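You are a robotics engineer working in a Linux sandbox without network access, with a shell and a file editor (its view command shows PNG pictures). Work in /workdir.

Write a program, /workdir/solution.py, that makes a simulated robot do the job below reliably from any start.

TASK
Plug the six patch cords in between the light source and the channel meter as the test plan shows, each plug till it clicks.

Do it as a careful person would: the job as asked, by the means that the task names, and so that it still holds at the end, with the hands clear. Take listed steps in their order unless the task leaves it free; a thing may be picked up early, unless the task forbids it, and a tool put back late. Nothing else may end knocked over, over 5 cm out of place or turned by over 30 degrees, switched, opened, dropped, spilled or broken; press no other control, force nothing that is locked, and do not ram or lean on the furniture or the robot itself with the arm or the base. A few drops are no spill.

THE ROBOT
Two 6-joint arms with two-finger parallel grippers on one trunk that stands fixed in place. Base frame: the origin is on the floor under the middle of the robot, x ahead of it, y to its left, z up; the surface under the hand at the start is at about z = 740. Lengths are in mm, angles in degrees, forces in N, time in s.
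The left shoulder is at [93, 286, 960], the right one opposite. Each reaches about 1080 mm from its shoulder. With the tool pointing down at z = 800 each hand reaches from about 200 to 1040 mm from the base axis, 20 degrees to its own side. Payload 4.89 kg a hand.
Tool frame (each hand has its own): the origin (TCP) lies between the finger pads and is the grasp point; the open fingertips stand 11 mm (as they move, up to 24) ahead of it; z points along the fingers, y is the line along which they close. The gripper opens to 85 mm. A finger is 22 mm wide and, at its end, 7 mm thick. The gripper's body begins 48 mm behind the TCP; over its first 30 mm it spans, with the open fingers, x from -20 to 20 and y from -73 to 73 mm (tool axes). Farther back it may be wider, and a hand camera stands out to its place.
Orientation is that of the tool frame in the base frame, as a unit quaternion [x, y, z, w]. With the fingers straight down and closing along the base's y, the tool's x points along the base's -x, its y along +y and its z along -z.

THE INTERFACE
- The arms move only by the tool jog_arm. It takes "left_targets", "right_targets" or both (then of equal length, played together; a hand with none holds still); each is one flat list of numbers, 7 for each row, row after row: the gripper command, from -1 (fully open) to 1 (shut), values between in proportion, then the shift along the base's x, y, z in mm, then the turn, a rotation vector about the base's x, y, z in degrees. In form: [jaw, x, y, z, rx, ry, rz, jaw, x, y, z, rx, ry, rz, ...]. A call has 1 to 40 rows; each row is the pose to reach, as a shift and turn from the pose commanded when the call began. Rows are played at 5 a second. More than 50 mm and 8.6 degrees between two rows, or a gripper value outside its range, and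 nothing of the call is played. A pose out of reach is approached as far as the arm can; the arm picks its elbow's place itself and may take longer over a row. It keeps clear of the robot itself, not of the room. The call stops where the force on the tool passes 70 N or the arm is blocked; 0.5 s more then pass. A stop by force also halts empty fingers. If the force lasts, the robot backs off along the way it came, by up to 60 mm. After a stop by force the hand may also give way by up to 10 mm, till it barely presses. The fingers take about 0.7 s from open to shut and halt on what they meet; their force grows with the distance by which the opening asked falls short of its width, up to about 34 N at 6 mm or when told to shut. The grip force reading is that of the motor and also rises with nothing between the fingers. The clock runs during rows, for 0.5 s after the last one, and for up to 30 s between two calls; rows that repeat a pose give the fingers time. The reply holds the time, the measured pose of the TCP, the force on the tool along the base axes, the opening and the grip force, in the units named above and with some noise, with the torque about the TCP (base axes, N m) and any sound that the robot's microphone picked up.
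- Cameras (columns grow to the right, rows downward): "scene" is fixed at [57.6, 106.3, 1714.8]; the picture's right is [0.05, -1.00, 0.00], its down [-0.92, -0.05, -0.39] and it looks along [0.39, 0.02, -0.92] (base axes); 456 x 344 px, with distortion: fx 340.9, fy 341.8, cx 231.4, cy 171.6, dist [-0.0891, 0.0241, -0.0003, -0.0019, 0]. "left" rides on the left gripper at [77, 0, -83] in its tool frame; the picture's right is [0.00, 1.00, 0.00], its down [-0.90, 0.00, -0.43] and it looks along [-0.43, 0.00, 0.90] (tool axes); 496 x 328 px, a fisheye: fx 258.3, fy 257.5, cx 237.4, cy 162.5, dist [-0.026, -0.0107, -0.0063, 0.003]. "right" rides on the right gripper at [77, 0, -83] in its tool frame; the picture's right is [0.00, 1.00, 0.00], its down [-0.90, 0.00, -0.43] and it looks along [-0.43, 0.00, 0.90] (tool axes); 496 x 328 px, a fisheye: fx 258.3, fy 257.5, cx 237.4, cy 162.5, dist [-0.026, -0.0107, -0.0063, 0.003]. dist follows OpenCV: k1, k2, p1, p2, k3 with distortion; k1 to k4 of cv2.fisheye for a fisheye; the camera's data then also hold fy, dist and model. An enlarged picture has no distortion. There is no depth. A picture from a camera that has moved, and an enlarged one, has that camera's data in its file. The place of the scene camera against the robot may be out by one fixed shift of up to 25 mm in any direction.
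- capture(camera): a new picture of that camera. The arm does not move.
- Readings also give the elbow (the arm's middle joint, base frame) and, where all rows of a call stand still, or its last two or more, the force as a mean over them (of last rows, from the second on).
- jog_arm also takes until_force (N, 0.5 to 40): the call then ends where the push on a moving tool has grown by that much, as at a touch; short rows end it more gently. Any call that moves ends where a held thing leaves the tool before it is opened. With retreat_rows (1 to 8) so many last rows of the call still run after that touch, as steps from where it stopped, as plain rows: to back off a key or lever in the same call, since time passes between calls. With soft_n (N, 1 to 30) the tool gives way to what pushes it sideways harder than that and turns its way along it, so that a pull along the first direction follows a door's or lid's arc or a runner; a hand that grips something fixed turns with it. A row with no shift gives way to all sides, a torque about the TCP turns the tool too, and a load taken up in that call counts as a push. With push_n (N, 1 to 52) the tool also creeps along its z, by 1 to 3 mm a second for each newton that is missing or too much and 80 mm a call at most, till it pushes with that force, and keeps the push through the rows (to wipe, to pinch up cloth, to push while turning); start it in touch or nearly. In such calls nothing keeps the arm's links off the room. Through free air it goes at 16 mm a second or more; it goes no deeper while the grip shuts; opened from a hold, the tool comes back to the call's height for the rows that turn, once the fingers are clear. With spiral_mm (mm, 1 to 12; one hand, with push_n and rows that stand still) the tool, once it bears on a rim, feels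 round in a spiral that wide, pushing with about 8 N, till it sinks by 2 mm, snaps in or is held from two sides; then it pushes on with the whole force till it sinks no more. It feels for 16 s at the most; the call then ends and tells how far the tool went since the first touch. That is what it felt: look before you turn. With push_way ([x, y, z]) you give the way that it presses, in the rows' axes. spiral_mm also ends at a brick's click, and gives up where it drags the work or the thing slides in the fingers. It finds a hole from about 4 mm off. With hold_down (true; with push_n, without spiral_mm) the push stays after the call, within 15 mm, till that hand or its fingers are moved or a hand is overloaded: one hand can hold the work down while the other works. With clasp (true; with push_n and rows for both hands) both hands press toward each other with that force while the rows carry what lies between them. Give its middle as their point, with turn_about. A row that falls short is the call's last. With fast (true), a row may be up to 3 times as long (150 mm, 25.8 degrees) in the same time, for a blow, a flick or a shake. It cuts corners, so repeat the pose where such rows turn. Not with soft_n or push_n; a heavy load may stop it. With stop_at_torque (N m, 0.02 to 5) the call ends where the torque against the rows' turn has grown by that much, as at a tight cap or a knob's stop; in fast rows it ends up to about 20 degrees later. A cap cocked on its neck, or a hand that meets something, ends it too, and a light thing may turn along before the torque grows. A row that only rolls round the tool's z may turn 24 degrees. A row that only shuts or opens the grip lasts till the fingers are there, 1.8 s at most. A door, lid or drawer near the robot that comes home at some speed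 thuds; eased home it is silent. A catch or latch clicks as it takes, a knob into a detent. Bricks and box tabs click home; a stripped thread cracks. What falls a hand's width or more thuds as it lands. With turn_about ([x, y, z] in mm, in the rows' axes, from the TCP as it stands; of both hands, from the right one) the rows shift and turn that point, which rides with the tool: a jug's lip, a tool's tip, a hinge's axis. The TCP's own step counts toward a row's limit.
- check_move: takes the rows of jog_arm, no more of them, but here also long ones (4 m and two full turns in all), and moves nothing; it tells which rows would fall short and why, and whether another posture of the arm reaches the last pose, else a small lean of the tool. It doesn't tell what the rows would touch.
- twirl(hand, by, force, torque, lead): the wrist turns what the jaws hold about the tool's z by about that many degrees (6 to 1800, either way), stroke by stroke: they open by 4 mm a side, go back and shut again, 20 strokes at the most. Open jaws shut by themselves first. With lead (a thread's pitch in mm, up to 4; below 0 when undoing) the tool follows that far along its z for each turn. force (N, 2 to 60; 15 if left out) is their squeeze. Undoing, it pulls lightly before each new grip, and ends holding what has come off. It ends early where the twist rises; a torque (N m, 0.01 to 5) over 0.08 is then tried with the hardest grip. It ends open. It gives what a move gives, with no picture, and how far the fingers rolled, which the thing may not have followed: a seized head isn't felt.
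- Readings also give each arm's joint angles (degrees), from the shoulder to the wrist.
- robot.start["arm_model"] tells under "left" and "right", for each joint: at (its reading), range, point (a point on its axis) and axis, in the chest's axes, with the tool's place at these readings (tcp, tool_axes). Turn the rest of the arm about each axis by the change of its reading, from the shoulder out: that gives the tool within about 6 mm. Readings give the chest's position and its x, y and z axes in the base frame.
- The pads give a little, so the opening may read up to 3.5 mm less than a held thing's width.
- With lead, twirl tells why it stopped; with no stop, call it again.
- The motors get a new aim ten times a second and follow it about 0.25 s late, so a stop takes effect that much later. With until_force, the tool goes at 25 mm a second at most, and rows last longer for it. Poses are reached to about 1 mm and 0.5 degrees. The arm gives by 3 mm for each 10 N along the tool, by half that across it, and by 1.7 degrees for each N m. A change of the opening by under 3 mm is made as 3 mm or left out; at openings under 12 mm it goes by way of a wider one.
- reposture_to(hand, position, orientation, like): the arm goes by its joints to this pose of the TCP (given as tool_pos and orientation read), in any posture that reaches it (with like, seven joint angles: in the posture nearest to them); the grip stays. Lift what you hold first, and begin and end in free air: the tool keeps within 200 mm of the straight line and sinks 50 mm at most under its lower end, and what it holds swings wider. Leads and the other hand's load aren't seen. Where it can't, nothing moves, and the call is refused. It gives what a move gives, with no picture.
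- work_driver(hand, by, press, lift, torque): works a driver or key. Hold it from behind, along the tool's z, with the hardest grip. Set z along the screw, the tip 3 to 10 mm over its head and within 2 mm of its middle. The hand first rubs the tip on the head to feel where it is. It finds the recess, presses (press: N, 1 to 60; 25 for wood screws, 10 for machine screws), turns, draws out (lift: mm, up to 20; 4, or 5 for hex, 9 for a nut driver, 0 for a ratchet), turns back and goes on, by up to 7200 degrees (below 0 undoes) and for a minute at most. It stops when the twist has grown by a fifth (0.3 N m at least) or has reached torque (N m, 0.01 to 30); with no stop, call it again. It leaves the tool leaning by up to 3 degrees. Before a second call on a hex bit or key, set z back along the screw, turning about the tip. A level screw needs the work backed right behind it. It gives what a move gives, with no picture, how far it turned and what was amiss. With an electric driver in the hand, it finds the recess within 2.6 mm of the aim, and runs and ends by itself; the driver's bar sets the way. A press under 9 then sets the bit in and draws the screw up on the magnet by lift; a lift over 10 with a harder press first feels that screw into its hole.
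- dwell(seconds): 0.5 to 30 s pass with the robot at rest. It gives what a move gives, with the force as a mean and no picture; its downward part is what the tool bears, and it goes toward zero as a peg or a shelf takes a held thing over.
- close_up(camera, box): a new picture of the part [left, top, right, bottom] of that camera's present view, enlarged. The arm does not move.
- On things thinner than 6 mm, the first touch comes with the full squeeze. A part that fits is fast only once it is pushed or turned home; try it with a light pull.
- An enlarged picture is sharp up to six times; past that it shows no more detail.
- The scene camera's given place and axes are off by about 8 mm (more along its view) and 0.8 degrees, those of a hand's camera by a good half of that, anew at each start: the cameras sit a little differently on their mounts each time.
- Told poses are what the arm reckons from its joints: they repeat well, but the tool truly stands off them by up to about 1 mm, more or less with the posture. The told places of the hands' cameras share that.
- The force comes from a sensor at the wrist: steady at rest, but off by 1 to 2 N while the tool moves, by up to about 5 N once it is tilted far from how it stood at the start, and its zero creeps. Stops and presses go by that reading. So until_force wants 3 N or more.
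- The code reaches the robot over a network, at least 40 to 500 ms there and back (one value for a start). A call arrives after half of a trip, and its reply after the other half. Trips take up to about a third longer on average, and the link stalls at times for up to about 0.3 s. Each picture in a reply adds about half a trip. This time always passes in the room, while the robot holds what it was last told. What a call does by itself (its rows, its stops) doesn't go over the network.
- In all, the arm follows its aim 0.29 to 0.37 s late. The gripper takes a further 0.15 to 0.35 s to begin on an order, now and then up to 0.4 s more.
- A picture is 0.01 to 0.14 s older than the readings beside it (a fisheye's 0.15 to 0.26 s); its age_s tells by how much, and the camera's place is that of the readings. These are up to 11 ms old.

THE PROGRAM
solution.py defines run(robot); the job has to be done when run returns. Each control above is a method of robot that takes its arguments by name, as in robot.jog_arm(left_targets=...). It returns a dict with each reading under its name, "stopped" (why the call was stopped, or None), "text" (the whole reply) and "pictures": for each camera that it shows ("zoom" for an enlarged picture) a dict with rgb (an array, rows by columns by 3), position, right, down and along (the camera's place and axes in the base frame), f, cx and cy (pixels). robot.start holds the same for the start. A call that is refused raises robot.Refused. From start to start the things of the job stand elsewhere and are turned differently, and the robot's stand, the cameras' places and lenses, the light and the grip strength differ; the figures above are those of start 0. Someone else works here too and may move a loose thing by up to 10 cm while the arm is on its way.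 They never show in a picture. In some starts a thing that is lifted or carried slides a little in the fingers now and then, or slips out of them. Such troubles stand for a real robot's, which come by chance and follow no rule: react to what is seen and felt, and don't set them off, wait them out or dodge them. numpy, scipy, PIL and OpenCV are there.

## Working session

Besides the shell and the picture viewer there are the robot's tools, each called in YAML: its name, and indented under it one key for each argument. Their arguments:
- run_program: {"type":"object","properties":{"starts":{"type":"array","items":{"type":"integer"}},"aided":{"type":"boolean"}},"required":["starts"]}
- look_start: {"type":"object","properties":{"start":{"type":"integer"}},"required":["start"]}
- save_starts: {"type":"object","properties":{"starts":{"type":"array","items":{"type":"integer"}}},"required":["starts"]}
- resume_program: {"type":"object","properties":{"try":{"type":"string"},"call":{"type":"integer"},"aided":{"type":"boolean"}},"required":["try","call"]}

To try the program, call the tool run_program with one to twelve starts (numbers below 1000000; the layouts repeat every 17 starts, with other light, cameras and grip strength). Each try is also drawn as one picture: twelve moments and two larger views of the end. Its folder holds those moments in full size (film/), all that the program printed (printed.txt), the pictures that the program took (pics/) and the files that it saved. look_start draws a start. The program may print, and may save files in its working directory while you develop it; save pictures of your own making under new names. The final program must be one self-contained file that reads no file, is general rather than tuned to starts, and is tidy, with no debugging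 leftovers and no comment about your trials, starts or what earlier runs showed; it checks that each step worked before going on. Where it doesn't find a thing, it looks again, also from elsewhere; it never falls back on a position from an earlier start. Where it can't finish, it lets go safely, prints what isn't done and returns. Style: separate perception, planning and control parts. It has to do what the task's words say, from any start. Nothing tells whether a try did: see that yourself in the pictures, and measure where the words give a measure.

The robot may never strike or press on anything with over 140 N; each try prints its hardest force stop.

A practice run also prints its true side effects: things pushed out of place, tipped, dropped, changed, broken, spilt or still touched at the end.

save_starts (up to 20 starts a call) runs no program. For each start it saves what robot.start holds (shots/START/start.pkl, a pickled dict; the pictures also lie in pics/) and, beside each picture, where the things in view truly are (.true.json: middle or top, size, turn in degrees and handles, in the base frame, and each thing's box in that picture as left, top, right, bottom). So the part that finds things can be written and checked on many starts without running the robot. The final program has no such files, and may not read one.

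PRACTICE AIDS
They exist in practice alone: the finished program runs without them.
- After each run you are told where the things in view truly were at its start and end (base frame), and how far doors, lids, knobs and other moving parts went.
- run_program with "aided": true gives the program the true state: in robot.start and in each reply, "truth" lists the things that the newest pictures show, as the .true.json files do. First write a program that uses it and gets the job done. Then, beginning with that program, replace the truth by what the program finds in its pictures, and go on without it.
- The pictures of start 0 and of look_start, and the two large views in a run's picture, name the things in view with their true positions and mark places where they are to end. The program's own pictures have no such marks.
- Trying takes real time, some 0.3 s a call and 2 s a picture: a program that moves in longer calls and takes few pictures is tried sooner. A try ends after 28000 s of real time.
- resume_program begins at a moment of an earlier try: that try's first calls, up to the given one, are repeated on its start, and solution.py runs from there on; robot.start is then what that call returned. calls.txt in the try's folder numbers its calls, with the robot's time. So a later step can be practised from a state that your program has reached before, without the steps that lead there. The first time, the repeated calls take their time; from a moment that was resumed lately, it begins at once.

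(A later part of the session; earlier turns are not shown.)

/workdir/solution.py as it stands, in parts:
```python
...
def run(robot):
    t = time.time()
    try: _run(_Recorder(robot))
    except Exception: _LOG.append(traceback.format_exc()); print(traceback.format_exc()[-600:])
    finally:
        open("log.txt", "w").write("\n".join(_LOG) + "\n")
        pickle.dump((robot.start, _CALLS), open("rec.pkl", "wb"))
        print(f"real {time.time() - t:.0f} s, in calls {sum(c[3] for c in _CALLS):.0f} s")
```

```bash
cd /workdir && sed -i 's/print(traceback.format_exc()\[-600:\])/print(traceback.format_exc()[-90:])/' dev/tail.py && python3 - <<'E'
import re
for s in (0,22,26,5,12):
    print('##',s); pulls=[]
    for l in open(f'/workdir/runs/012_start{s}/log.txt'):
        if ' trial ' in l:
            if pulls: print('      pull',max(p[0] for p in pulls),pulls[-1][1]); pulls=[]
            b=re.findall(r'\[([^\]]*)\]',l); b=[[float(x) for x in a.split()] for a in b]
            opt=re.search(r'\{.*\}',l).group(0)
            if 'RIM' in l: print(' ',b[0],opt,'RIM',b[2],b[3]); continue
            print(f"  tw{b[0][0]:.0f},{b[0][1]:.0f},{b[0][2]:.1f} {opt if opt!='{}' else ''} {b[1] if any(b[1]) else ''} y{b[2][0]:.1f} z{b[2][1]:.1f} | {b[3][0]:.1f} F{b[4][0]:.0f} | {b[5][0]:.1f} F{b[6][0]:.0f},{b[6][1]:.1f},{b[6][2]:.1f} p{b[7][1]:.1f}",'snap' if 'snap' in l else '')
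        elif 'pull' in l:
            b=re.findall(r'\[([^\]]*)\]',l); pulls.append((float(b[1].split()[0]),'pop' in l))
        elif 'inhand' in l: print(l.strip())
E
```

```text
## 0
53 inhand [1.18 -0.09 -0.20] [0.00 -2.76 0.00] 0.85 slide [0.56 0.55 0.96]
55 inhand [0.40 -0.05 -0.72] [-0.00 -0.21 -0.00] 0.86 slide [0.22 0.32 0.33]
  tw0,0,0.0   y0.4 z-0.5 | -3.8 F-9 | -1.3 F-9,-0.5,1.4 p0.5 
  tw0,-1,0.0   y0.1 z-0.0 | -3.6 F-8 | -1.3 F-9,-0.1,1.0 p-0.5 
  tw0,1,0.0   y0.7 z-0.4 | -3.6 F-9 | -0.7 F-9,-0.5,1.6 p1.4 
  tw0,-2,0.0   y1.1 z0.2 | -3.9 F-7 | -1.5 F-10,0.3,1.3 p-1.6 
  tw0,2,0.0   y0.3 z-0.3 | -3.6 F-9 | -1.4 F-12,0.1,2.2 p2.4 
  tw0,-3,0.0   y0.2 z0.1 | -3.9 F-9 | -2.4 F-12,0.3,1.7 p-2.2 
  tw0,0,0.0   y-0.6 z0.8 | -4.1 F-9 | -1.2 F-10,0.1,-0.4 p0.1 
  [0.0, -1.0, 0.0] {} RIM [0.35, -0.18] [-9.33, 0.41, -0.23]
  [0.0, 1.0, 0.0] {} RIM [0.29, -0.32] [-9.32, 0.52, -0.08]
  tw0,-2,0.0   y0.3 z0.5 | -3.7 F-10 | -1.8 F-11,-0.2,1.9 p-1.5 
  tw0,-1,-1.5   y0.1 z0.1 | -3.8 F-10 | -1.8 F-10,0.0,0.9 p-0.6 
  tw0,-1,1.5   y0.0 z0.6 | -3.7 F-10 | -0.9 F-9,0.4,0.8 p-0.6 
  [-2.0, -1.0, 0.0] {} RIM [-0.27, -0.43] [-9.47, -0.01, -0.36]
  tw2,-1,0.0   y-0.6 z-0.3 | -4.6 F-11 | -1.8 F-11,0.2,2.2 p-0.5 
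  tw0,-1,0.0 {'z': -0.5}  y-0.4 z0.2 | -4.1 F-11 | -1.7 F-11,-1.1,1.2 p-0.7 
  tw0,-1,0.0 {'z': 0.5}  y0.2 z0.0 | -3.8 F-9 | -0.8 F-9,0.1,0.6 p-0.7 snap
      pull 10.56 False
  [0.0, -1.0, 0.0] {'y': -0.5} RIM [-0.74, 0.69] [-14.59, -0.98, 0.62]
  [0.0, -1.0, 0.0] {'y': 0.5} RIM [-1.27, 0.69] [-10.77, -1.29, 0.55]
  [0.0, 1.0, 0.0] {} RIM [-1.13, 0.68] [-12.82, -1.09, 0.94]
  [0.0, 1.0, 0.0] {} RIM [-1.2, 0.61] [-11.88, -1.27, 0.88]
  [0.0, 1.0, 0.0] {} RIM [-1.19, 0.67] [-12.53, -1.23, 0.92]
  [0.0, 2.0, 0.0] {} RIM [-1.13, 0.63] [-12.6, -1.05, 1.1]
  [0.0, 2.0, 0.0] {} RIM [-1.08, 0.69] [-12.6, -1.09, 1.1]
  [0.0, 2.0, 0.0] {} RIM [-1.15, 0.67] [-12.55, -1.08, 1.16]
204 inhand [-3.78 -0.32 1.41] [-0.00 5.25 0.00] 0.62 slide [0.42 1.32 2.04]
## 22
53 inhand [0.68 0.11 -0.42] [-0.00 0.17 0.00] 0.84 slide [0.32 0.06 0.00]
  tw0,0,0.0   y0.2 z0.1 | -4.0 F-9 | -1.2 F-9,-0.6,1.8 p0.4 
  tw0,-1,0.0   y0.2 z0.2 | -4.0 F-9 | -1.3 F-9,-0.9,0.8 p-0.5 
  tw0,1,0.0   y0.3 z0.1 | -3.9 F-9 | -1.0 F-9,-0.5,0.9 p1.0 
  tw0,-2,0.0   y-0.6 z0.8 | -3.8 F-9 | -1.0 F-9,0.9,-0.1 p-1.6 
  tw0,2,0.0   y0.3 z-0.4 | -3.8 F-9 | -1.2 F-10,-0.8,1.5 p2.1 
  tw0,-3,0.0   y0.1 z0.5 | -4.1 F-8 | -2.5 F-10,-0.4,2.1 p-2.1 
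  tw0,0,0.0   y-0.4 z1.0 | -4.3 F-9 | -1.8 F-10,0.6,2.6 p0.3 
  tw0,-1,0.0   y0.2 z-0.1 | -3.9 F-10 | -1.6 F-10,-1.2,1.1 p-0.8 
  [0.0, 1.0, 0.0] {} RIM [-0.23, 0.38] [-9.8, -0.01, 0.23]
  tw0,-2,0.0   y0.1 z0.3 | -4.1 F-9 | -1.4 F-9,-0.1,1.4 p-1.8 
  tw0,-1,-1.5   y-0.2 z0.4 | -3.0 F-9 | -0.1 F-9,0.9,0.6 p-1.0 snap
      pull 9.06 True
  tw0,-1,1.5   y0.0 z0.3 | -4.3 F-10 | -1.8 F-11,-1.4,1.0 p-0.9 
  [-2.0, -1.0, 0.0] {} RIM [-0.52, -0.12] [-9.36, 0.12, -0.01]
  tw2,-1,0.0   y0.7 z-0.1 | -4.3 F-11 | -1.7 F-11,-0.4,2.0 p-0.8 
  tw0,-1,0.0 {'z': -0.5}  y-0.2 z-0.1 | -3.4 F-10 | -1.2 F-10,0.8,3.5 p-0.9 
  tw0,-1,0.0 {'z': 0.5}  y-0.5 z-0.1 | -3.9 F-10 | -0.3 F-9,-0.2,1.4 p-0.8 snap
      pull 10.05 True
  tw0,-1,0.0 {'y': -0.5}  y-0.3 z0.0 | -4.2 F-10 | -1.0 F-10,0.9,0.7 p-0.3 snap
      pull 9.42 True
  tw0,-1,0.0 {'y': 0.5}  y0.6 z0.2 | -4.2 F-10 | -1.4 F-10,-2.0,1.2 p-0.9 
  [0.0, 1.0, 0.0] {} RIM [0.16, -0.82] [-9.51, -0.11, 0.13]
  tw0,1,0.0  [0.0, 0.0, 1.0] y0.1 z-0.0 | -4.0 F-10 | -1.5 F-9,0.0,1.6 p1.4 
  tw0,1,0.0  [1.5, 0.0, 0.0] y-0.7 z-0.2 | -3.5 F-10 | -0.8 F-9,0.2,1.3 p1.3 snap
      pull 9.21 True
  [0.0, 2.0, 0.0] {} RIM [0.66, -0.63] [-9.5, 0.28, 0.15]
  tw0,2,0.0  [0.0, 0.0, 1.0] y-0.2 z-0.3 | -3.8 F-9 | -2.0 F-10,0.2,2.5 p2.4 
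  tw0,2,0.0  [1.5, 0.0, 0.0] y-0.2 z-0.3 | -3.9 F-10 | -1.3 F-10,-1.0,-0.3 p2.1 
249 inhand [0.38 -0.07 -0.11] [-0.00 -0.01 -0.00] 0.84 slide [0.21 0.14 0.13]
## 26
54 inhand [1.37 0.20 -1.07] [0.00 -0.26 0.00] 0.83 slide [0.19 0.04 0.07]
  tw0,0,0.0   y-1.0 z-0.5 | -3.5 F-10 | -1.0 F-9,-1.1,0.1 p-0.1 
  tw0,-1,0.0   y-0.6 z-0.1 | -3.9 F-9 | -1.3 F-10,0.1,0.6 p-0.7 
  tw0,1,0.0   y-0.3 z0.2 | -4.0 F-9 | -1.5 F-10,-1.5,0.5 p1.4 
  tw0,-2,0.0   y0.2 z0.8 | -3.4 F-9 | -1.0 F-10,-1.5,-0.5 p-1.4 
  tw0,2,0.0   y0.8 z-0.3 | -4.1 F-8 | -1.8 F-11,-3.2,1.6 p2.2 
  tw0,-3,0.0   y0.1 z-0.0 | -4.0 F-11 | -2.0 F-13,-0.6,1.7 p-2.2 
  tw0,0,0.0   y0.0 z0.8 | -4.3 F-9 | -1.0 F-9,-0.8,-2.2 p-0.1 snap
      pull 9.26 True
  tw0,-1,0.0   y0.7 z0.8 | -4.5 F-10 | -0.8 F-9,-0.3,0.6 p-0.9 snap
      pull 9.84 True
  tw0,1,0.0   y0.0 z0.1 | -4.3 F-10 | -2.3 F-10,0.3,1.1 p1.5 
  tw0,-2,0.0   y-0.3 z0.5 | -4.3 F-9 | -1.6 F-9,0.4,0.0 p-1.8 
  tw0,-1,-1.5   y-0.2 z0.2 | -4.1 F-9 | -0.6 F-9,-0.5,0.5 p-0.7 snap
      pull 8.72 True
  tw0,-1,1.5   y0.2 z0.6 | -4.0 F-9 | -1.9 F-9,-0.4,1.5 p-0.6 
  [-2.0, -1.0, 0.0] {} RIM [-0.03, -0.44] [-9.3, 0.38, 0.1]
  [2.0, -1.0, 0.0] {} RIM [-0.03, -0.64] [-9.58, -0.69, -0.1]
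  tw0,-1,0.0 {'z': -0.5}  y-0.2 z-0.6 | -4.4 F-8 | -2.2 F-9,-0.2,3.9 p-0.5 
  tw0,-1,0.0 {'z': 0.5}  y0.4 z1.2 | -4.0 F-10 | -0.8 F-10,-2.7,-0.0 p-0.5 snap
      pull 9.29 True
  [0.0, -1.0, 0.0] {'y': -0.5} RIM [-1.22, -0.63] [-9.91, -0.9, -0.17]
  tw0,-1,0.0 {'y': 0.5}  y-0.1 z0.1 | -4.4 F-8 | -2.1 F-9,-0.1,1.1 p-0.6 
  tw0,1,0.0  [0.0, 1.0, 0.0] y-0.2 z0.6 | -3.9 F-8 | -1.5 F-10,0.6,1.4 p1.6 
  tw0,1,0.0  [0.0, 0.0, 1.0] y-0.3 z-0.1 | -3.9 F-9 | -1.2 F-9,-0.1,0.8 p1.5 
  tw0,1,0.0  [1.5, 0.0, 0.0] y0.5 z-0.0 | -4.2 F-8 | -1.7 F-10,-1.4,1.2 p1.8 
  [0.0, 2.0, 0.0] {} RIM [0.72, -0.58] [-9.35, 0.26, 0.41]
  [0.0, 2.0, 0.0] {} RIM [0.03, 0.22] [-9.4, 0.36, 0.26]
  tw0,2,0.0  [1.5, 0.0, 0.0] y0.3 z-0.3 | -4.0 F-8 | -1.6 F-11,0.2,1.3 p2.5 
247 inhand [0.83 0.07 -0.80] [-0.00 -0.30 0.00] 0.79 slide [0.05 0.15 0.15]
## 5
53 inhand [0.86 -0.44 -1.07] [-0.00 -0.35 -0.00] 0.80 slide [0.24 0.38 0.39]
  tw0,0,0.0   y-0.3 z-0.0 | -3.8 F-9 | -0.8 F-11,-1.3,2.2 p0.5 
  tw0,-1,0.0   y0.2 z-0.6 | -4.8 F-11 | -1.0 F-10,-0.0,2.8 p-0.7 snap
      pull 14.92 True
  tw0,1,0.0   y0.4 z-0.1 | -4.5 F-12 | -1.2 F-12,-1.1,1.9 p2.2 
  [0.0, -2.0, 0.0] {} RIM [-0.24, -0.17] [-12.02, -0.31, -0.32]
  [0.0, 2.0, 0.0] {} RIM [0.35, -0.3] [-11.6, -0.63, 0.47]
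  [0.0, -3.0, 0.0] {} RIM [0.05, -0.38] [-11.74, -0.89, -0.58]
  [0.0, 0.0, 0.0] {} RIM [0.24, 0.19] [-11.46, -0.89, 0.14]
  [0.0, -1.0, 0.0] {} RIM [-0.29, 0.3] [-10.93, -1.04, -0.29]
  [0.0, 1.0, 0.0] {} RIM [-0.05, -1.19] [-12.11, -0.48, -0.13]
  [0.0, -2.0, 0.0] {} RIM [0.97, -0.04] [-12.87, 0.55, -0.51]
  [0.0, -1.0, -1.5] {} RIM [0.37, 0.81] [-12.0, -0.25, -0.35]
  [0.0, -1.0, 1.5] {} RIM [0.12, 0.3] [-10.96, -1.21, -0.23]
  [-2.0, -1.0, 0.0] {} RIM [0.95, -0.26] [-13.03, 0.37, -0.7]
  [2.0, -1.0, 0.0] {} RIM [-0.01, 0.34] [-11.73, -0.68, -0.17]
  [0.0, -1.0, 0.0] {'z': -0.5} RIM [-0.33, -0.57] [-11.75, -0.73, -0.23]
  [0.0, -1.0, 0.0] {'z': 0.5} RIM [-0.13, 1.17] [-11.51, -0.72, -0.08]
  tw0,-1,0.0 {'y': -0.5}  y-0.2 z0.1 | -7.4 F-15 | -2.2 F-15,-7.7,4.0 p-1.0 snap
      pull 17.5 False
  [0.0, -1.0, 0.0] {'y': 0.5} RIM [1.52, -0.11] [-14.64, 1.52, 0.16]
  [0.0, 1.0, 0.0] {} RIM [-0.4, -0.06] [-11.6, -1.26, 0.28]
  [0.0, 1.0, 0.0] {} RIM [-0.79, 0.31] [-9.35, -1.35, 0.23]
  [0.0, 1.0, 0.0] {} RIM [-0.67, -0.0] [-11.11, -1.21, 0.37]
  [0.0, 2.0, 0.0] {} RIM [-0.72, 0.03] [-13.17, -0.89, 0.59]
  [0.0, 2.0, 0.0] {} RIM [-0.66, 0.06] [-13.38, -0.62, 0.48]
  [0.0, 2.0, 0.0] {} RIM [-0.96, -0.04] [-11.29, -1.2, 0.47]
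185 inhand [-2.86 0.06 1.47] [0.00 3.30 0.00] 0.78 slide [0.52 0.49 0.92]
## 12
54 inhand [0.45 0.35 -0.54] [-0.00 0.24 0.00] 0.84 slide [0.10 0.18 0.25]
  [0.0, 0.0, 0.0] {} RIM [-0.12, -0.6] [-9.33, -0.1, -0.1]
  tw0,-1,0.0   y0.4 z0.2 | -3.9 F-10 | -1.2 F-10,-2.6,1.6 p-0.6 
  tw0,1,0.0   y0.4 z0.3 | -4.2 F-8 | -1.9 F-11,0.5,1.8 p1.5 
  tw0,-2,0.0   y-0.3 z0.3 | -4.0 F-10 | -1.8 F-10,-2.5,1.6 p-1.3 
  tw0,2,0.0   y-0.1 z0.0 | -4.2 F-10 | -1.3 F-10,-2.5,2.6 p2.4 
  tw0,-3,0.0   y-0.2 z0.2 | -4.7 F-9 | -3.4 F-13,-1.7,2.3 p-2.5 
  tw0,0,0.0   y-0.3 z0.7 | -3.8 F-11 | -1.3 F-10,-2.3,1.9 p0.1 
  tw0,-1,0.0   y0.7 z0.6 | -4.6 F-9 | -3.4 F-12,-3.1,2.3 p-0.7 
  tw0,1,0.0   y0.2 z0.0 | -3.8 F-10 | -2.3 F-11,-2.8,2.7 p1.2 
  tw0,-2,0.0   y0.7 z0.3 | -4.5 F-10 | -1.3 F-10,-3.5,2.0 p-1.4 
  [0.0, -1.0, -1.5] {} RIM [0.59, 0.1] [-9.63, 0.85, 0.22]
  tw0,-1,1.5   y0.4 z0.8 | -4.4 F-10 | -1.5 F-10,-1.5,1.5 p-0.6 
  [-2.0, -1.0, 0.0] {} RIM [0.89, 0.16] [-9.78, 0.54, 0.09]
  tw2,-1,0.0   y-0.3 z-0.2 | -5.0 F-10 | -2.0 F-11,-3.5,1.1 p-0.6 
  [0.0, -1.0, 0.0] {'z': -0.5} RIM [0.18, 0.14] [-9.92, 0.04, 0.22]
  [0.0, -1.0, 0.0] {'z': 0.5} RIM [0.43, 0.47] [-10.03, -0.14, 0.22]
  tw0,-1,0.0 {'y': -0.5}  y-0.9 z0.2 | -4.8 F-10 | -2.2 F-11,-4.4,2.2 p-0.3 
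  [0.0, -1.0, 0.0] {'y': 0.5} RIM [0.13, 0.5] [-9.83, -0.01, 0.12]
  [0.0, 1.0, 0.0] {} RIM [0.13, 0.53] [-9.64, -0.21, 0.49]
  [0.0, 1.0, 0.0] {} RIM [-0.63, -0.07] [-9.34, -0.36, 0.39]
  [0.0, 1.0, 0.0] {} RIM [0.07, 0.33] [-10.44, 0.05, -0.11]
  tw0,2,0.0  [0.0, 1.0, 0.0] y-0.4 z-0.5 | -4.1 F-12 | -1.0 F-10,-2.6,-0.3 p2.5 snap
      pull 8.73 True
  [0.0, 2.0, 0.0] {} RIM [0.48, -0.76] [-9.64, -0.21, 0.01]
  [0.0, 2.0, 0.0] {} RIM [-0.07, -0.96] [-9.49, -0.12, -0.04]
203 inhand [-2.22 0.18 1.32] [-0.00 1.39 0.00] 0.84 slide [0.07 0.23 0.36]
```

```bash
cd /workdir && ls && wc -l src/*.py && cat src/a_head.py src/m_arm.py
```

```text
dev
pics
runs
shots
solution.py
src
start0
v
  116 src/a_head.py
  188 src/b_view.py
   96 src/c_sockets.py
  187 src/d_plugs.py
   71 src/e_card.py
  263 src/h_plan.py
  125 src/m_arm.py
  127 src/n_look.py
  170 src/o_hand.py
  159 src/p_job.py
 1502 total
"""Plug six patch cords in between a light source and a channel meter, as the test plan shows.

Lengths are in mm and angles in degrees, in the robot's base frame unless stated otherwise.
"""
import itertools
from collections import Counter
from dataclasses import dataclass, field, replace
from functools import cache, cached_property

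import cv2
import numpy as np
from scipy import ndimage
from scipy.optimize import least_squares, linear_sum_assignment
from scipy.spatial.transform import Rotation

# ----------------------------------------------------------------------------------------------
# Shapes of the things
# ----------------------------------------------------------------------------------------------
BENCH_Z = 740.0

# An instrument. Its frame: origin in the middle of the socket row, x into the panel, y to the left.
CASE_WIDTH, CASE_DEPTH, CASE_HEIGHT = 250.0, 135.0, 92.0
SOCKET_HEIGHT = 45.0
SOCKET_Z = BENCH_Z + SOCKET_HEIGHT
SOCKET_Y = 36.0 * np.array([2.5, 1.5, 0.5, -0.5, -1.5, -2.5])
BEZEL_HALF, BEZEL_OFFSET = (11.6, 7.4), (0.42, -0.1, -0.12)
RIM_HALF = (7.1, 4.05)

# A plug. Its frame: origin in the middle of the body's front face, x toward the tips, y to the left.
BODY_LENGTH, BODY_HALF = 27.0, (6.87, 5.37)
TIP_LENGTH, TIP_HALF = 11.1, (5.72, 2.65)
BOOT_END = -43.0
RESTING_Z, ON_EDGE_Z = BENCH_Z + 5.5, BENCH_Z + 7.0
CORD_LENGTH = 445.0
PLUG_MIDDLE = np.array([-16.0, 0.0, 0.0])

HUES = {"orange": 24, "yellow": 48, "green": 135, "aqua": 186, "blue": 221, "violet": 283}

UP = np.array([0.0, 0.0, 1.0])


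# ----------------------------------------------------------------------------------------------
# Geometry
# ----------------------------------------------------------------------------------------------
def turn(axes, angles):
    return Rotation.from_euler(axes, angles, degrees=True).as_matrix()


def heading(yaw):
    return np.array([np.cos(np.radians(yaw)), np.sin(np.radians(yaw)), 0.0])


def wrap(angle):
    return (angle + 180.0) % 360.0 - 180.0


def grid(*axes):
    """All combinations of the given coordinates, one to a row."""
    return np.stack(np.meshgrid(*axes, indexing="ij"), -1).reshape(-1, len(axes)).astype(float)


def span(low, high, step):
    return np.linspace(low, high, int(np.ceil((high - low) / step)) + 1)


def placed(points, places, z):
    """Flat points (x, y) laid out at each of the places (x, y, yaw), at the height z."""
    cos, sin = np.cos(np.radians(places[:, 2:])), np.sin(np.radians(places[:, 2:]))
    x = places[:, :1] + cos * points[:, 0] - sin * points[:, 1]
    y = places[:, 1:2] + sin * points[:, 0] + cos * points[:, 1]
    return np.stack([x, y, np.full_like(x, z)], -1)


@dataclass(eq=False)
class Pose:
    p: np.ndarray
    R: np.ndarray

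    def __call__(self, points):
        return np.asarray(points, float) @ self.R.T + self.p

    def __matmul__(self, other):
        return Pose(self(other.p), self.R @ other.R)

    @property
    def inverse(self):
        return Pose(-self.p @ self.R, self.R.T)

    @property
    def yaw(self):
        return float(np.degrees(np.arctan2(self.R[1, 0], self.R[0, 0])))

    @property
    def pitch(self):
        """How far the x axis points up."""
        return float(np.degrees(np.arcsin(self.R[2, 0])))

    def shifted(self, shift):
        return Pose(self.p + shift, self.R)

    def at_height(self, z):
        return Pose(np.append(self.p[:2], z), self.R)

    def nudged(self, shift=(0, 0, 0), twist=(0, 0, 0), pivot=(0, 0, 0)):
        """This pose after a shift and a turn about a pivot, all in its own axes."""
        axes = Rotation.from_rotvec(twist, degrees=True).as_matrix()
        return self @ Pose(np.asarray(shift, float) + pivot - axes @ pivot, axes)


IDENTITY = Pose(np.zeros(3), np.eye(3))


def level_pose(x, y, z, yaw):
    return Pose(np.array([x, y, z], float), turn("z", yaw))


# ----------------------------------------------------------------------------------------------
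# Control: one arm
# ----------------------------------------------------------------------------------------------
FULL_OPENING = 85.0
CLEAR_Z = BENCH_Z + 150.0


class Setback(Exception):
    """A step did not work out."""


def require(condition, trouble):
    if not condition:
        raise Setback(trouble)


class Arm:
    """Keeps track of one arm's commanded and measured state, moves it and takes its pictures."""

    def __init__(self, robot, side):
        self.robot, self.side = robot, side
        self.sounds = ""
        self.note(robot.start)
        self.aim = self.pose
        self.jaw = self.opening
        self.lens = robot.start["pictures"][side]
        self.camera = self.pose.inverse @ View(self.lens).told
        self.mount = IDENTITY

    def note(self, reply):
        side = self.side
        self.pose = Pose(np.array(reply[f"{side}_tool_pos"], float),
                         Rotation.from_quat(reply[f"{side}_orientation"]).as_matrix())
        self.force = np.array(reply.get(f"{side}_mean force", reply[f"{side}_wrist_force"]), float)
        self.opening = float(reply[f"{side}_opening"])
        self.sounds += str(reply.get("heard") or "")
        self.stopped = reply.get("stopped")

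    def rows(self, poses):
        jaw = float(np.clip(1 - 2 * self.jaw / FULL_OPENING, -1, 1))
        return [float(value) for pose in poses for value in
                (jaw, *(pose.p - self.aim.p), *Rotation.from_matrix(pose.R @ self.aim.R.T).as_rotvec(degrees=True))]

    def reaches(self, *targets):
        reply = self.robot.check_move(**{f"{self.side}_targets": self.rows(targets)})
        return "fall short" not in reply["text"]

    def move(self, *targets, step=45.0, rest=0, jaw=None, **options):
        """Go through the poses in straight lines. Returns False if the move was stopped on its way."""
        if jaw is not None:
            self.jaw = jaw
        poses, last = [], self.aim
        for target in targets or [self.aim]:
            twist = Rotation.from_matrix(target.R @ last.R.T).as_rotvec()
            count = max(1, int(np.ceil(max(np.linalg.norm(target.p - last.p) / step,
                                           np.degrees(np.linalg.norm(twist)) / 8.0))))
            poses += [Pose(last.p + (target.p - last.p) * k / count,
                           Rotation.from_rotvec(twist * k / count).as_matrix() @ last.R) for k in range(1, count + 1)]
            last = target
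        poses += [last] * rest
        for first in range(0, len(poses), 40):
            part = poses[first:first + 40]
            self.note(self.robot.jog_arm(**{f"{self.side}_targets": self.rows(part)}, **options))
            if self.stopped:
                self.aim = self.halt_on([self.aim] + part) if "row's line" in self.stopped else self.pose
                break
            self.aim = self.pose if "push_n" in options else part[-1]
        astray = Rotation.from_matrix(self.pose.R @ self.aim.R.T).magnitude()
        if np.linalg.norm(self.pose.p - self.aim.p) > 12.0 or np.degrees(astray) > 4.0:
            self.aim = self.pose
            return False
        return not self.stopped

    def feel(self, *targets, limit=7.0, step=8.0, rest=0):
        """Like `move`, but slowly, and it ends at a touch or where a cord comes taut."""
        return self.move(*targets, step=step, rest=rest, until_force=limit)

    def settle(self, target):
        """Make up for the little by which the tool has missed a pose."""
        for _ in range(2):
            if np.linalg.norm(target.p - self.pose.p) > 0.25:
                self.move(target @ self.pose.inverse @ self.aim, rest=2)

    def travel(self, target, jaw=None):
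        """Go as near to a pose as the arm can, by way of a height that is clear of everything."""
        stops = [pose.at_height(CLEAR_Z) for pose in (self.aim, target) if pose.p[2] < CLEAR_Z]
        self.move(*stops, target, rest=1, jaw=jaw)
        require(not self.stopped, "the arm was stopped on its way")

    def grip(self, opening):
        self.move(jaw=opening, rest=2)

    def halt_on(self, poses):
        """After a stop the commanded pose lies on the rows' line, as far along as the tool got."""
        best = self.pose
        nearest = 3.0
        for a, b in zip(poses, poses[1:]):
            line = b.p - a.p
            share = np.clip((self.pose.p - a.p) @ line / max(line @ line, 1e-9), 0, 1)
            distance = np.linalg.norm(a.p + share * line - self.pose.p)
            if distance < nearest:
                nearest = distance
                best = Pose(a.p + share * line, a.R if np.allclose(a.R, b.R) else self.pose.R)
        return best

    def viewpoint(self, target, yaw, dip, distance, raised=0.0):
        """The tool pose whose camera sees `target` from that heading and dip, `raised` above the picture's middle."""
        lean = np.degrees(np.arccos(self.camera.R[2, 2]))
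        axes = tool_axes(yaw, 90.0 - dip - lean + raised)
        sight = heading(yaw) * np.cos(np.radians(dip)) - UP * np.sin(np.radians(dip))
        return Pose(np.asarray(target, float) - sight * distance - axes @ (self.camera @ self.mount).p, axes)

    def look(self, points, margin=4):
        """An enlarged picture of the part of the view that holds the points."""
        lens = View(self.lens)
        pixels = lens.pixels((self.pose @ self.camera @ self.mount).inverse(points))
        low, high = pixels.min(axis=0) - margin, pixels.max(axis=0) + margin
        half = np.minimum(np.maximum((high - low) / 2, 41), lens.size / 2 - 1)
        middle = np.clip((low + high) / 2, half, lens.size - 1 - half)
        box = [int(round(v)) for v in (*(middle - half), *(middle + half))]
        reply = self.robot.close_up(camera=self.side, box=box)
        self.sounds += str(reply.get("heard") or "")
        return View(reply["pictures"]["zoom"], self.mount)
```

```bash
cd /workdir && cat src/o_hand.py src/p_job.py
```

```text
# ----------------------------------------------------------------------------------------------
# Control: handling plugs
# ----------------------------------------------------------------------------------------------
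PLUG_WIDTH, PLUG_THICKNESS = 2 * BODY_HALF[0], 2 * BODY_HALF[1]
CARRY_RISE, STAND_OFF = 66.0, 12.0
PUSH_STEP, PUSH_LIMIT = 1.2, 18.0
IN_HAND = grid([-48, 30], [-8, 8], [-5, 8])
IN_HAND_SLACK = [2, 0.5, 2, 0, 6, 0]


@dataclass
class Hold:
    """A plug between the fingers: its pose in tool axes, and the pose that a picture alone gives for it."""
    plug: Plug
    pose: Pose
    pictured: Pose

    def tool(self, plug_pose):
        """The tool pose that brings the plug to a pose."""
        return plug_pose @ self.pose.inverse


def close_on(arm, scene, view, plug, grip):
    """Come down on a lying plug and shut the fingers on it."""
    clutter = clutter_layer(view, plug, view.clear_of(scene.cases(), 2), 1.5)
    route = plan_approach(scene, view, clutter, plug, grip)
    dbg("route", len(route), [(np.round((grip.inverse @ pose).p).tolist(), o) for pose, o in route[:2]] if len(route) > 2 else "")  #DBG
    for pose, opening in route[:-1]:
        if opening != arm.jaw:
            arm.grip(opening)
        require(arm.feel(pose), "something is in the fingers' way")
    if arm.aim.p[2] > grip.p[2] + 14:
        require(arm.feel(grip.shifted(UP * 13), rest=1), "something is in the fingers' way")
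    arm.feel(grip, step=3.0, rest=2)
    dbg("down", arm.pose.p - grip.p, arm.force, arm.stopped)  #DBG
    require(np.linalg.norm(arm.pose.p - grip.p) < 2.0, "the fingers do not get down beside the plug")
    arm.grip(0.0)
    dbg("closed", arm.opening)  #DBG
    require(min(abs(arm.opening - size) for size in (PLUG_WIDTH, PLUG_THICKNESS)) < 0.9, "the plug is not gripped cleanly")


def take(arm, scene, view, plug, grip):
    """Pick a plug up for an insertion, and measure how it sits in the fingers."""
    close_on(arm, scene, view, plug, grip)
    require(abs(arm.opening - PLUG_WIDTH) < 0.9, "the plug is on its edge")
    # The pads have centred and squared the plug; its height is still the one it lay at.
    lying = arm.pose.inverse @ plug.pose
    square = Pose(lying.p * [1, 0, 1], turn("y", np.degrees(np.arctan2(-lying.R[2, 0], lying.R[0, 0]))))
    view = arm.look((arm.pose @ square)(IN_HAND))
    pose, share = refine_plug([view], plug.colour, arm.pose @ square, [3, 2, 0, 0, 0, 0.5], held=True)
    pictured, _ = refine_plug([view], plug.colour, pose, IN_HAND_SLACK, held=True, reaches=(1.2, 0.6))
    dbg("gripped", (plug.pose.inverse @ pose).p, euler(plug.pose.inverse @ pose), share, "free", (pose.inverse @ pictured).p, euler(pose.inverse @ pictured), cord_over(view, plug.colour, pose))  #DBG
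    require(share > 0.3, "the plug is not seen in the fingers")
    require(cord_over(view, plug.colour, pose) < 0.08, "a cord lies across the plug")
    return Hold(plug, arm.pose.inverse @ pose, arm.pose.inverse @ pictured)


def check_hold(arm, hold):
    """Follow a plug that has slid in the fingers. Returns the view of it."""
    require(abs(arm.opening - PLUG_WIDTH) < 1.0, "the plug has slipped out")
    before = arm.pose @ hold.pictured
    view = arm.look(before(IN_HAND))
    now, share = refine_plug([view], hold.plug.colour, before, IN_HAND_SLACK, held=True)
    if share < 0.5:
        guesses = [before.nudged([0, 0, z], [0, pitch, 0], PLUG_MIDDLE) for z, pitch in grid([-3, 0, 3], [-12, 0, 12])]
        now, share = best_fit([view], hold.plug.colour, guesses, IN_HAND_SLACK, held=True)
    marks = grid([BOOT_END, 0, TIP_LENGTH], [0], [0])
    slide = np.abs(view.project(now(marks)) - view.project(before(marks)))[:, 1] * view.mm_per_pixel(now(marks))
    dbg("inhand", (before.inverse @ now).p, euler(before.inverse @ now), share, "slide", slide)  #DBG
    require(share > 0.3, "the plug is not seen in the fingers")
    if slide.max() > 0.45:
        pictured = arm.pose.inverse @ now
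        hold.pose, hold.pictured = pictured @ hold.pictured.inverse @ hold.pose, pictured
    return view


def carry(arm, scene, target):
    """Carry a plug over the cords to a tool pose, keeping away from the panels on the way."""
    z = max(target.p[2], SOCKET_Z + 60.0)
    stops = [arm.aim.shifted(UP * 15)]
    stops += [pose.shifted([-max(70.0 - scene.room(pose.p), 0.0), 0, 0]).at_height(z) for pose in (arm.aim, target)]
    done = arm.feel(*stops, target.at_height(z), target, step=12.0, rest=1)
    dbg("carried", arm.opening, arm.force, arm.sounds, arm.stopped)  #DBG
    require(arm.opening > PLUG_THICKNESS - 1.0, "the plug has slipped out")
    require(done, "the cord holds the plug back")


def line_up(arm, scene, hold, socket):
    """Bring the plug in front of its socket, in line with it."""
    def before(gap, rise=0.0):
        return hold.tool(scene.seat(socket).nudged([-TIP_LENGTH - gap, 0, rise]))

    for _ in range(3):
        carry(arm, scene, before(STAND_OFF + 2, CARRY_RISE))
        if locate_panel(arm, scene, socket[0], [(arm.pose @ hold.pose)(PLUG_HULL)]) < 7.0:
            break
    require(arm.feel(before(STAND_OFF), rest=2), "something lies in front of the socket")
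    for _ in range(3):
        sat = hold.pose
        view = check_hold(arm, hold)
        require(not scene.collides(before(-TIP_LENGTH), PLUG_WIDTH, loose=False) and abs(before(0).pitch + 15) < 14,
                "the plug has slid too far in the fingers")
        if hold.pose is sat:
            break
        require(arm.feel(before(STAND_OFF), rest=2), "something lies in front of the socket")
    panel = scene.panels[socket[0]]
    hiding = [(arm.pose @ hold.pose)(PLUG_HULL), *scene.seated()]
    seen, share = refine_panel([view], panel, [0, 2, 2, 0, 0, 0], hiding, (1.2, 0.6), [socket[1]])
    dbg("socket", (panel.inverse @ seen).p, share)  #DBG
    require(share > 0.25, "the socket is not seen in front of the plug")
    scene.panels[socket[0]] = seen.at_height(SOCKET_Z)
    require(arm.feel(before(2.0), step=4.0, rest=2), "something lies in front of the socket")
    arm.settle(before(2.0))


def push_in(arm, hold, seat):
    """Push a lined-up plug in till it clicks, giving way to what presses it sideways."""
    def gap():
        return -(seat.inverse @ arm.pose @ hold.pose).p[0]

    way, idle = seat.R[:, 0], arm.force
    arm.sounds = arm.sounds.replace("snap", "")
    dbg("start", (seat.inverse @ arm.pose @ hold.pose).p, euler(seat.inverse @ arm.pose @ hold.pose))  #DBG
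    if gap() > 5.0:
        arm.feel(arm.aim.shifted(way * (gap() - 4.0)), limit=6.5, step=0.8, rest=2)
    dbg("enter", (seat.inverse @ arm.pose @ hold.pose).p, (arm.force - idle) @ seat.R, bool(arm.stopped))  #DBG
    if gap() > TIP_LENGTH - 3.5:
        arm.move(rest=6, push_n=8, spiral_mm=4, push_way=[float(v) for v in way])
        dbg("spiral", (seat.inverse @ arm.pose @ hold.pose).p, euler(seat.inverse @ arm.pose @ hold.pose), (arm.force - idle) @ seat.R, arm.stopped, arm.sounds)  #DBG
        require(gap() < TIP_LENGTH - 3.0, "the plug does not find the socket")
    for _ in range(16):
        load = (arm.force - idle) @ seat.R
        if "snap" in arm.sounds or -load[0] > PUSH_LIMIT or gap() < -4.0 or arm.opening < PLUG_THICKNESS:
            break
        arm.move(arm.aim.shifted(seat.R @ [PUSH_STEP, *np.clip(0.07 * load[1:], -0.25, 0.25)]), rest=2)
        dbg("  push", (seat.inverse @ arm.pose @ hold.pose).p, (arm.force - idle) @ seat.R, arm.sounds)  #DBG
    arm.move(arm.aim.shifted(way * min((arm.pose.p - arm.aim.p) @ way, 0.0)), rest=1)
    return "snap" in arm.sounds


def let_go(arm):
    """Open the fingers a little and draw them up and away."""
    arm.grip(WORK_OPENING)
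    back = arm.aim.R[:, 2] * [-1, -1, 0]
    arm.feel(arm.aim.shifted(UP * 25 + back * 20), limit=10.0)
    arm.move(arm.aim.shifted(UP * 45), rest=1)


def lay_down(arm, scene, hold, landing):
    """Lay the held plug on the bench."""
    tool = hold.tool(landing)
    carry(arm, scene, tool.shifted(UP * 25))
    arm.feel(tool, limit=4.0, step=3.0)
    let_go(arm)


def drag(arm, grip, shift):
    """Pinch a cord where it lies and draw it along, with its plug in tow."""
    arm.travel(grip.shifted(UP * HOVER_CLEARANCE), 14.0)
    require(arm.feel(grip.shifted(UP * 10)), "something is in the fingers' way")
    arm.feel(grip, limit=4.0, step=1.5)
    require(arm.pose.p[2] < grip.p[2] + 3.0, "the fingers do not get down beside the cord")
    arm.move(arm.aim.at_height(arm.pose.p[2] + 0.6), jaw=0.0, rest=3)
    dbg("pinched", arm.opening, arm.pose.p - grip.p, arm.force)  #DBG
    lifted = arm.aim.shifted(UP * 14)
    arm.feel(lifted, lifted.shifted(shift), limit=5.0)
    arm.feel(arm.aim.at_height(grip.p[2] + 5), limit=4.0)
    let_go(arm)


# ----------------------------------------------------------------------------------------------
# Control: the job
# ----------------------------------------------------------------------------------------------
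PARKED = {"left": Pose(np.array([420.0, 540.0, 1090.0]), tool_axes(0, 0)),
          "right": Pose(np.array([420.0, -540.0, 1090.0]), tool_axes(0, 0))}
MOST_ROUNDS, MOST_TRIES = 60, 10
SEATED_GAP = 2.0


class Job:
    def __init__(self, robot):
        self.arms = {side: Arm(robot, side) for side in PARKED}
        self.arm = self.arms["right"]
        self.scene = Scene()
        self.hold = None
        self.tries = Counter()
        self.troubles = {}

    def use(self, arm):
        """Only one arm is over the bench at a time."""
        if arm is not self.arm:
            self.arm.travel(PARKED[self.arm.side], FULL_OPENING)
            self.arm = arm
        return arm

    def arms_for(self, *points):
        """Both arms, the one first that suits these places; the arm at work keeps on where both do."""
        aside = np.mean([point[1] for point in points]) + (60 if self.arm.side == "left" else -60)
        return [self.arms[side] for side in (("left", "right") if aside > 0 else ("right", "left"))]

    def survey(self):
        """Find the instruments, calibrate both cameras and read the test plan."""
        panels, labels = find_panels(self.use(self.arms["left"])), [None, None]
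        for index, arm in enumerate(self.arms.values()):
            panels[index], labels[index] = study_panel(self.use(arm), panels[index])
        self.scene.panels = panels
        self.scene.plan = read_card(self.arm, self.scene.middle, labels)

    def hindrance(self, plug, socket):
        """What speaks against doing this plug now. One that is hemmed in is freed first, while there is room."""
        hemmed_in = self.scene.collides(grip_on(plug, TILTS[-1]), WORK_OPENING, loose=False)
        other_arm = self.arms_for(plug.middle, self.scene.seat(socket).p)[0] is not self.arm
        return (1.2 * plug.clutter + 6 * max(0.8 - plug.score, 0) + 0.1 * other_arm - 2.0 * hemmed_in
                + 1.0 * self.tries[socket] + 100 * (self.tries[socket] >= MOST_TRIES))

    def advance(self):
        """Plug in one plug, or bring one to where it can be taken. Returns False when nothing is left to try."""
        scene = self.scene
        look_over_bench(self.arm, scene)
        plug, socket = choose_task(scene, self.hindrance) or (None, None)
        if plug is None or self.tries[socket] >= MOST_TRIES:
            plug, socket = None, min(set(scene.plan) - scene.plugged, key=self.tries.__getitem__)
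            if self.tries[socket] >= MOST_TRIES:
                return False
        self.tries[socket] += 1
        dbg("=====", scene.plan[socket], socket, "try", self.tries[socket])  #DBG
        try:
            if plug is None or self.tries[socket] % 4 == 3:
                self.draw_out(scene.plan[socket], plug)
            else:
                self.connect(plug, socket)
        except Setback as trouble:
            dbg("SETBACK", trouble)  #DBG
            self.troubles[socket] = str(trouble)
            self.recover()
        return True

    def insertion_arm(self, plug, socket):
        """An arm that can take the plug as it lies and plug it in, and the index of the grip for it."""
        for arm in self.arms_for(plug.middle, self.scene.seat(socket).p):
            for grip, seated in insertion_grips(self.scene, plug, socket):
                if arm.reaches(grip.shifted(UP * 100), grip, grip.shifted(UP * 100), seated.shifted(UP * CARRY_RISE), seated):
                    return arm, -grip.pitch
        return None, None

    def connect(self, plug, socket):
        scene = self.scene
        arm, tilt = self.insertion_arm(plug, socket)
        if arm is None and not shifting_grips(scene, plug):
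            return self.draw_out(plug.colour, plug)
        view, plug = look_at_plug(self.use(arm or self.arms_for(plug.middle)[0]), scene, plug)
        if arm is None or plug.on_edge:
            return self.lay_ready(view, plug)
        arm.travel(grip_on(plug, tilt).shifted(UP * HOVER_CLEARANCE))
        plug = look_from_behind(arm, view, plug)
        self.hold = take(arm, scene, view, plug, grip_on(plug, tilt))
        line_up(arm, scene, self.hold, socket)
        self.press_home(socket)

    def press_home(self, socket):
        """Push the held plug in till it clicks, let go and see that it sits."""
        arm, scene = self.arm, self.scene
        require(push_in(arm, self.hold, scene.seat(socket)), "the plug did not click")
        self.hold = None
        scene.plugged.add(socket)
        let_go(arm)
        look_at_seat(arm, scene, socket)  #DBG

    def lay_ready(self, view, plug):
        """Lay a plug down anew, flat and facing the instruments."""
        scene = self.scene
        for grip in shifting_grips(scene, plug):
            landing = plan_landing(scene, plug, grip)
            if self.arm.reaches(grip.shifted(UP * 100), grip, landing @ plug.pose.inverse @ grip):
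                self.arm.travel(grip.shifted(UP * HOVER_CLEARANCE))
                close_on(self.arm, scene, view, plug, grip)
                lying = self.arm.pose.inverse @ plug.pose
                return lay_down(self.arm, scene, Hold(plug, lying, lying), landing)
        self.draw_out(plug.colour, plug)

    def draw_out(self, colour, plug):
        """Draw a plug that is hemmed in, covered or out of sight into the open by its cord."""
        for grip, shift in plan_drags(self.scene, colour, plug)[:8]:
            for arm in self.arms_for(grip.p):
                if arm.reaches(grip.shifted(UP * 100), grip, grip.shifted(shift)):
                    dbg("drag", arm.side, grip.p, euler(grip), shift)  #DBG
                    self.scene.mistaken.clear()
                    return drag(self.use(arm), grip, shift)
        raise Setback("the plug can be taken neither by its body nor by its cord")

    def recover(self):
        """Put down what the hand holds and get it clear."""
        arm, scene, hold = self.arm, self.scene, self.hold
        self.hold = None
        if hold is not None and arm.opening > PLUG_THICKNESS - 1.0:
            near = max(TIP_LENGTH + STAND_OFF - scene.room((arm.pose @ hold.pose).p), 0.0)
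            arm.feel(arm.aim.shifted((arm.pose @ hold.pose).R[:, 0] * -near), limit=PUSH_LIMIT, step=3.0)
            try:
                return lay_down(arm, scene, hold, plan_landing(scene, hold.plug, hold.tool(hold.plug.pose)))
            except Setback:
                arm.feel(arm.aim.at_height(BENCH_Z + 28), limit=4.0)
        if arm.aim.p[2] < CLEAR_Z:
            let_go(arm)

    def inspect(self):
        """Look at every plug that has clicked; one that does not sit any more is to be done again."""
        scene = self.scene
        for index in range(len(scene.panels)):
            panel = scene.panels[index]
            arm = self.use(self.arms_for(panel.p)[0])
            for dip in (58, 48, 68):
                arm.travel(arm.viewpoint(panel([-15, 0, 0]), panel.yaw, dip, 230, 6), FULL_OPENING)
                locate_panel(arm, scene, index)
                gaps = {socket: look_at_seat(arm, scene, socket) for socket in sorted(scene.plugged) if socket[0] == index}
                dbg("inspect", index, gaps)  #DBG
                break

    def work(self):
        self.survey()
        for _ in range(MOST_ROUNDS):
            if len(self.scene.plugged) == len(self.scene.plan) or not self.advance():
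                break
        self.inspect()
        self.arm.travel(PARKED[self.arm.side], FULL_OPENING)
        print("plugged", len(self.scene.plugged), "tries", sum(self.tries.values()), self.troubles)


def run(robot):
    Job(robot).work()
```

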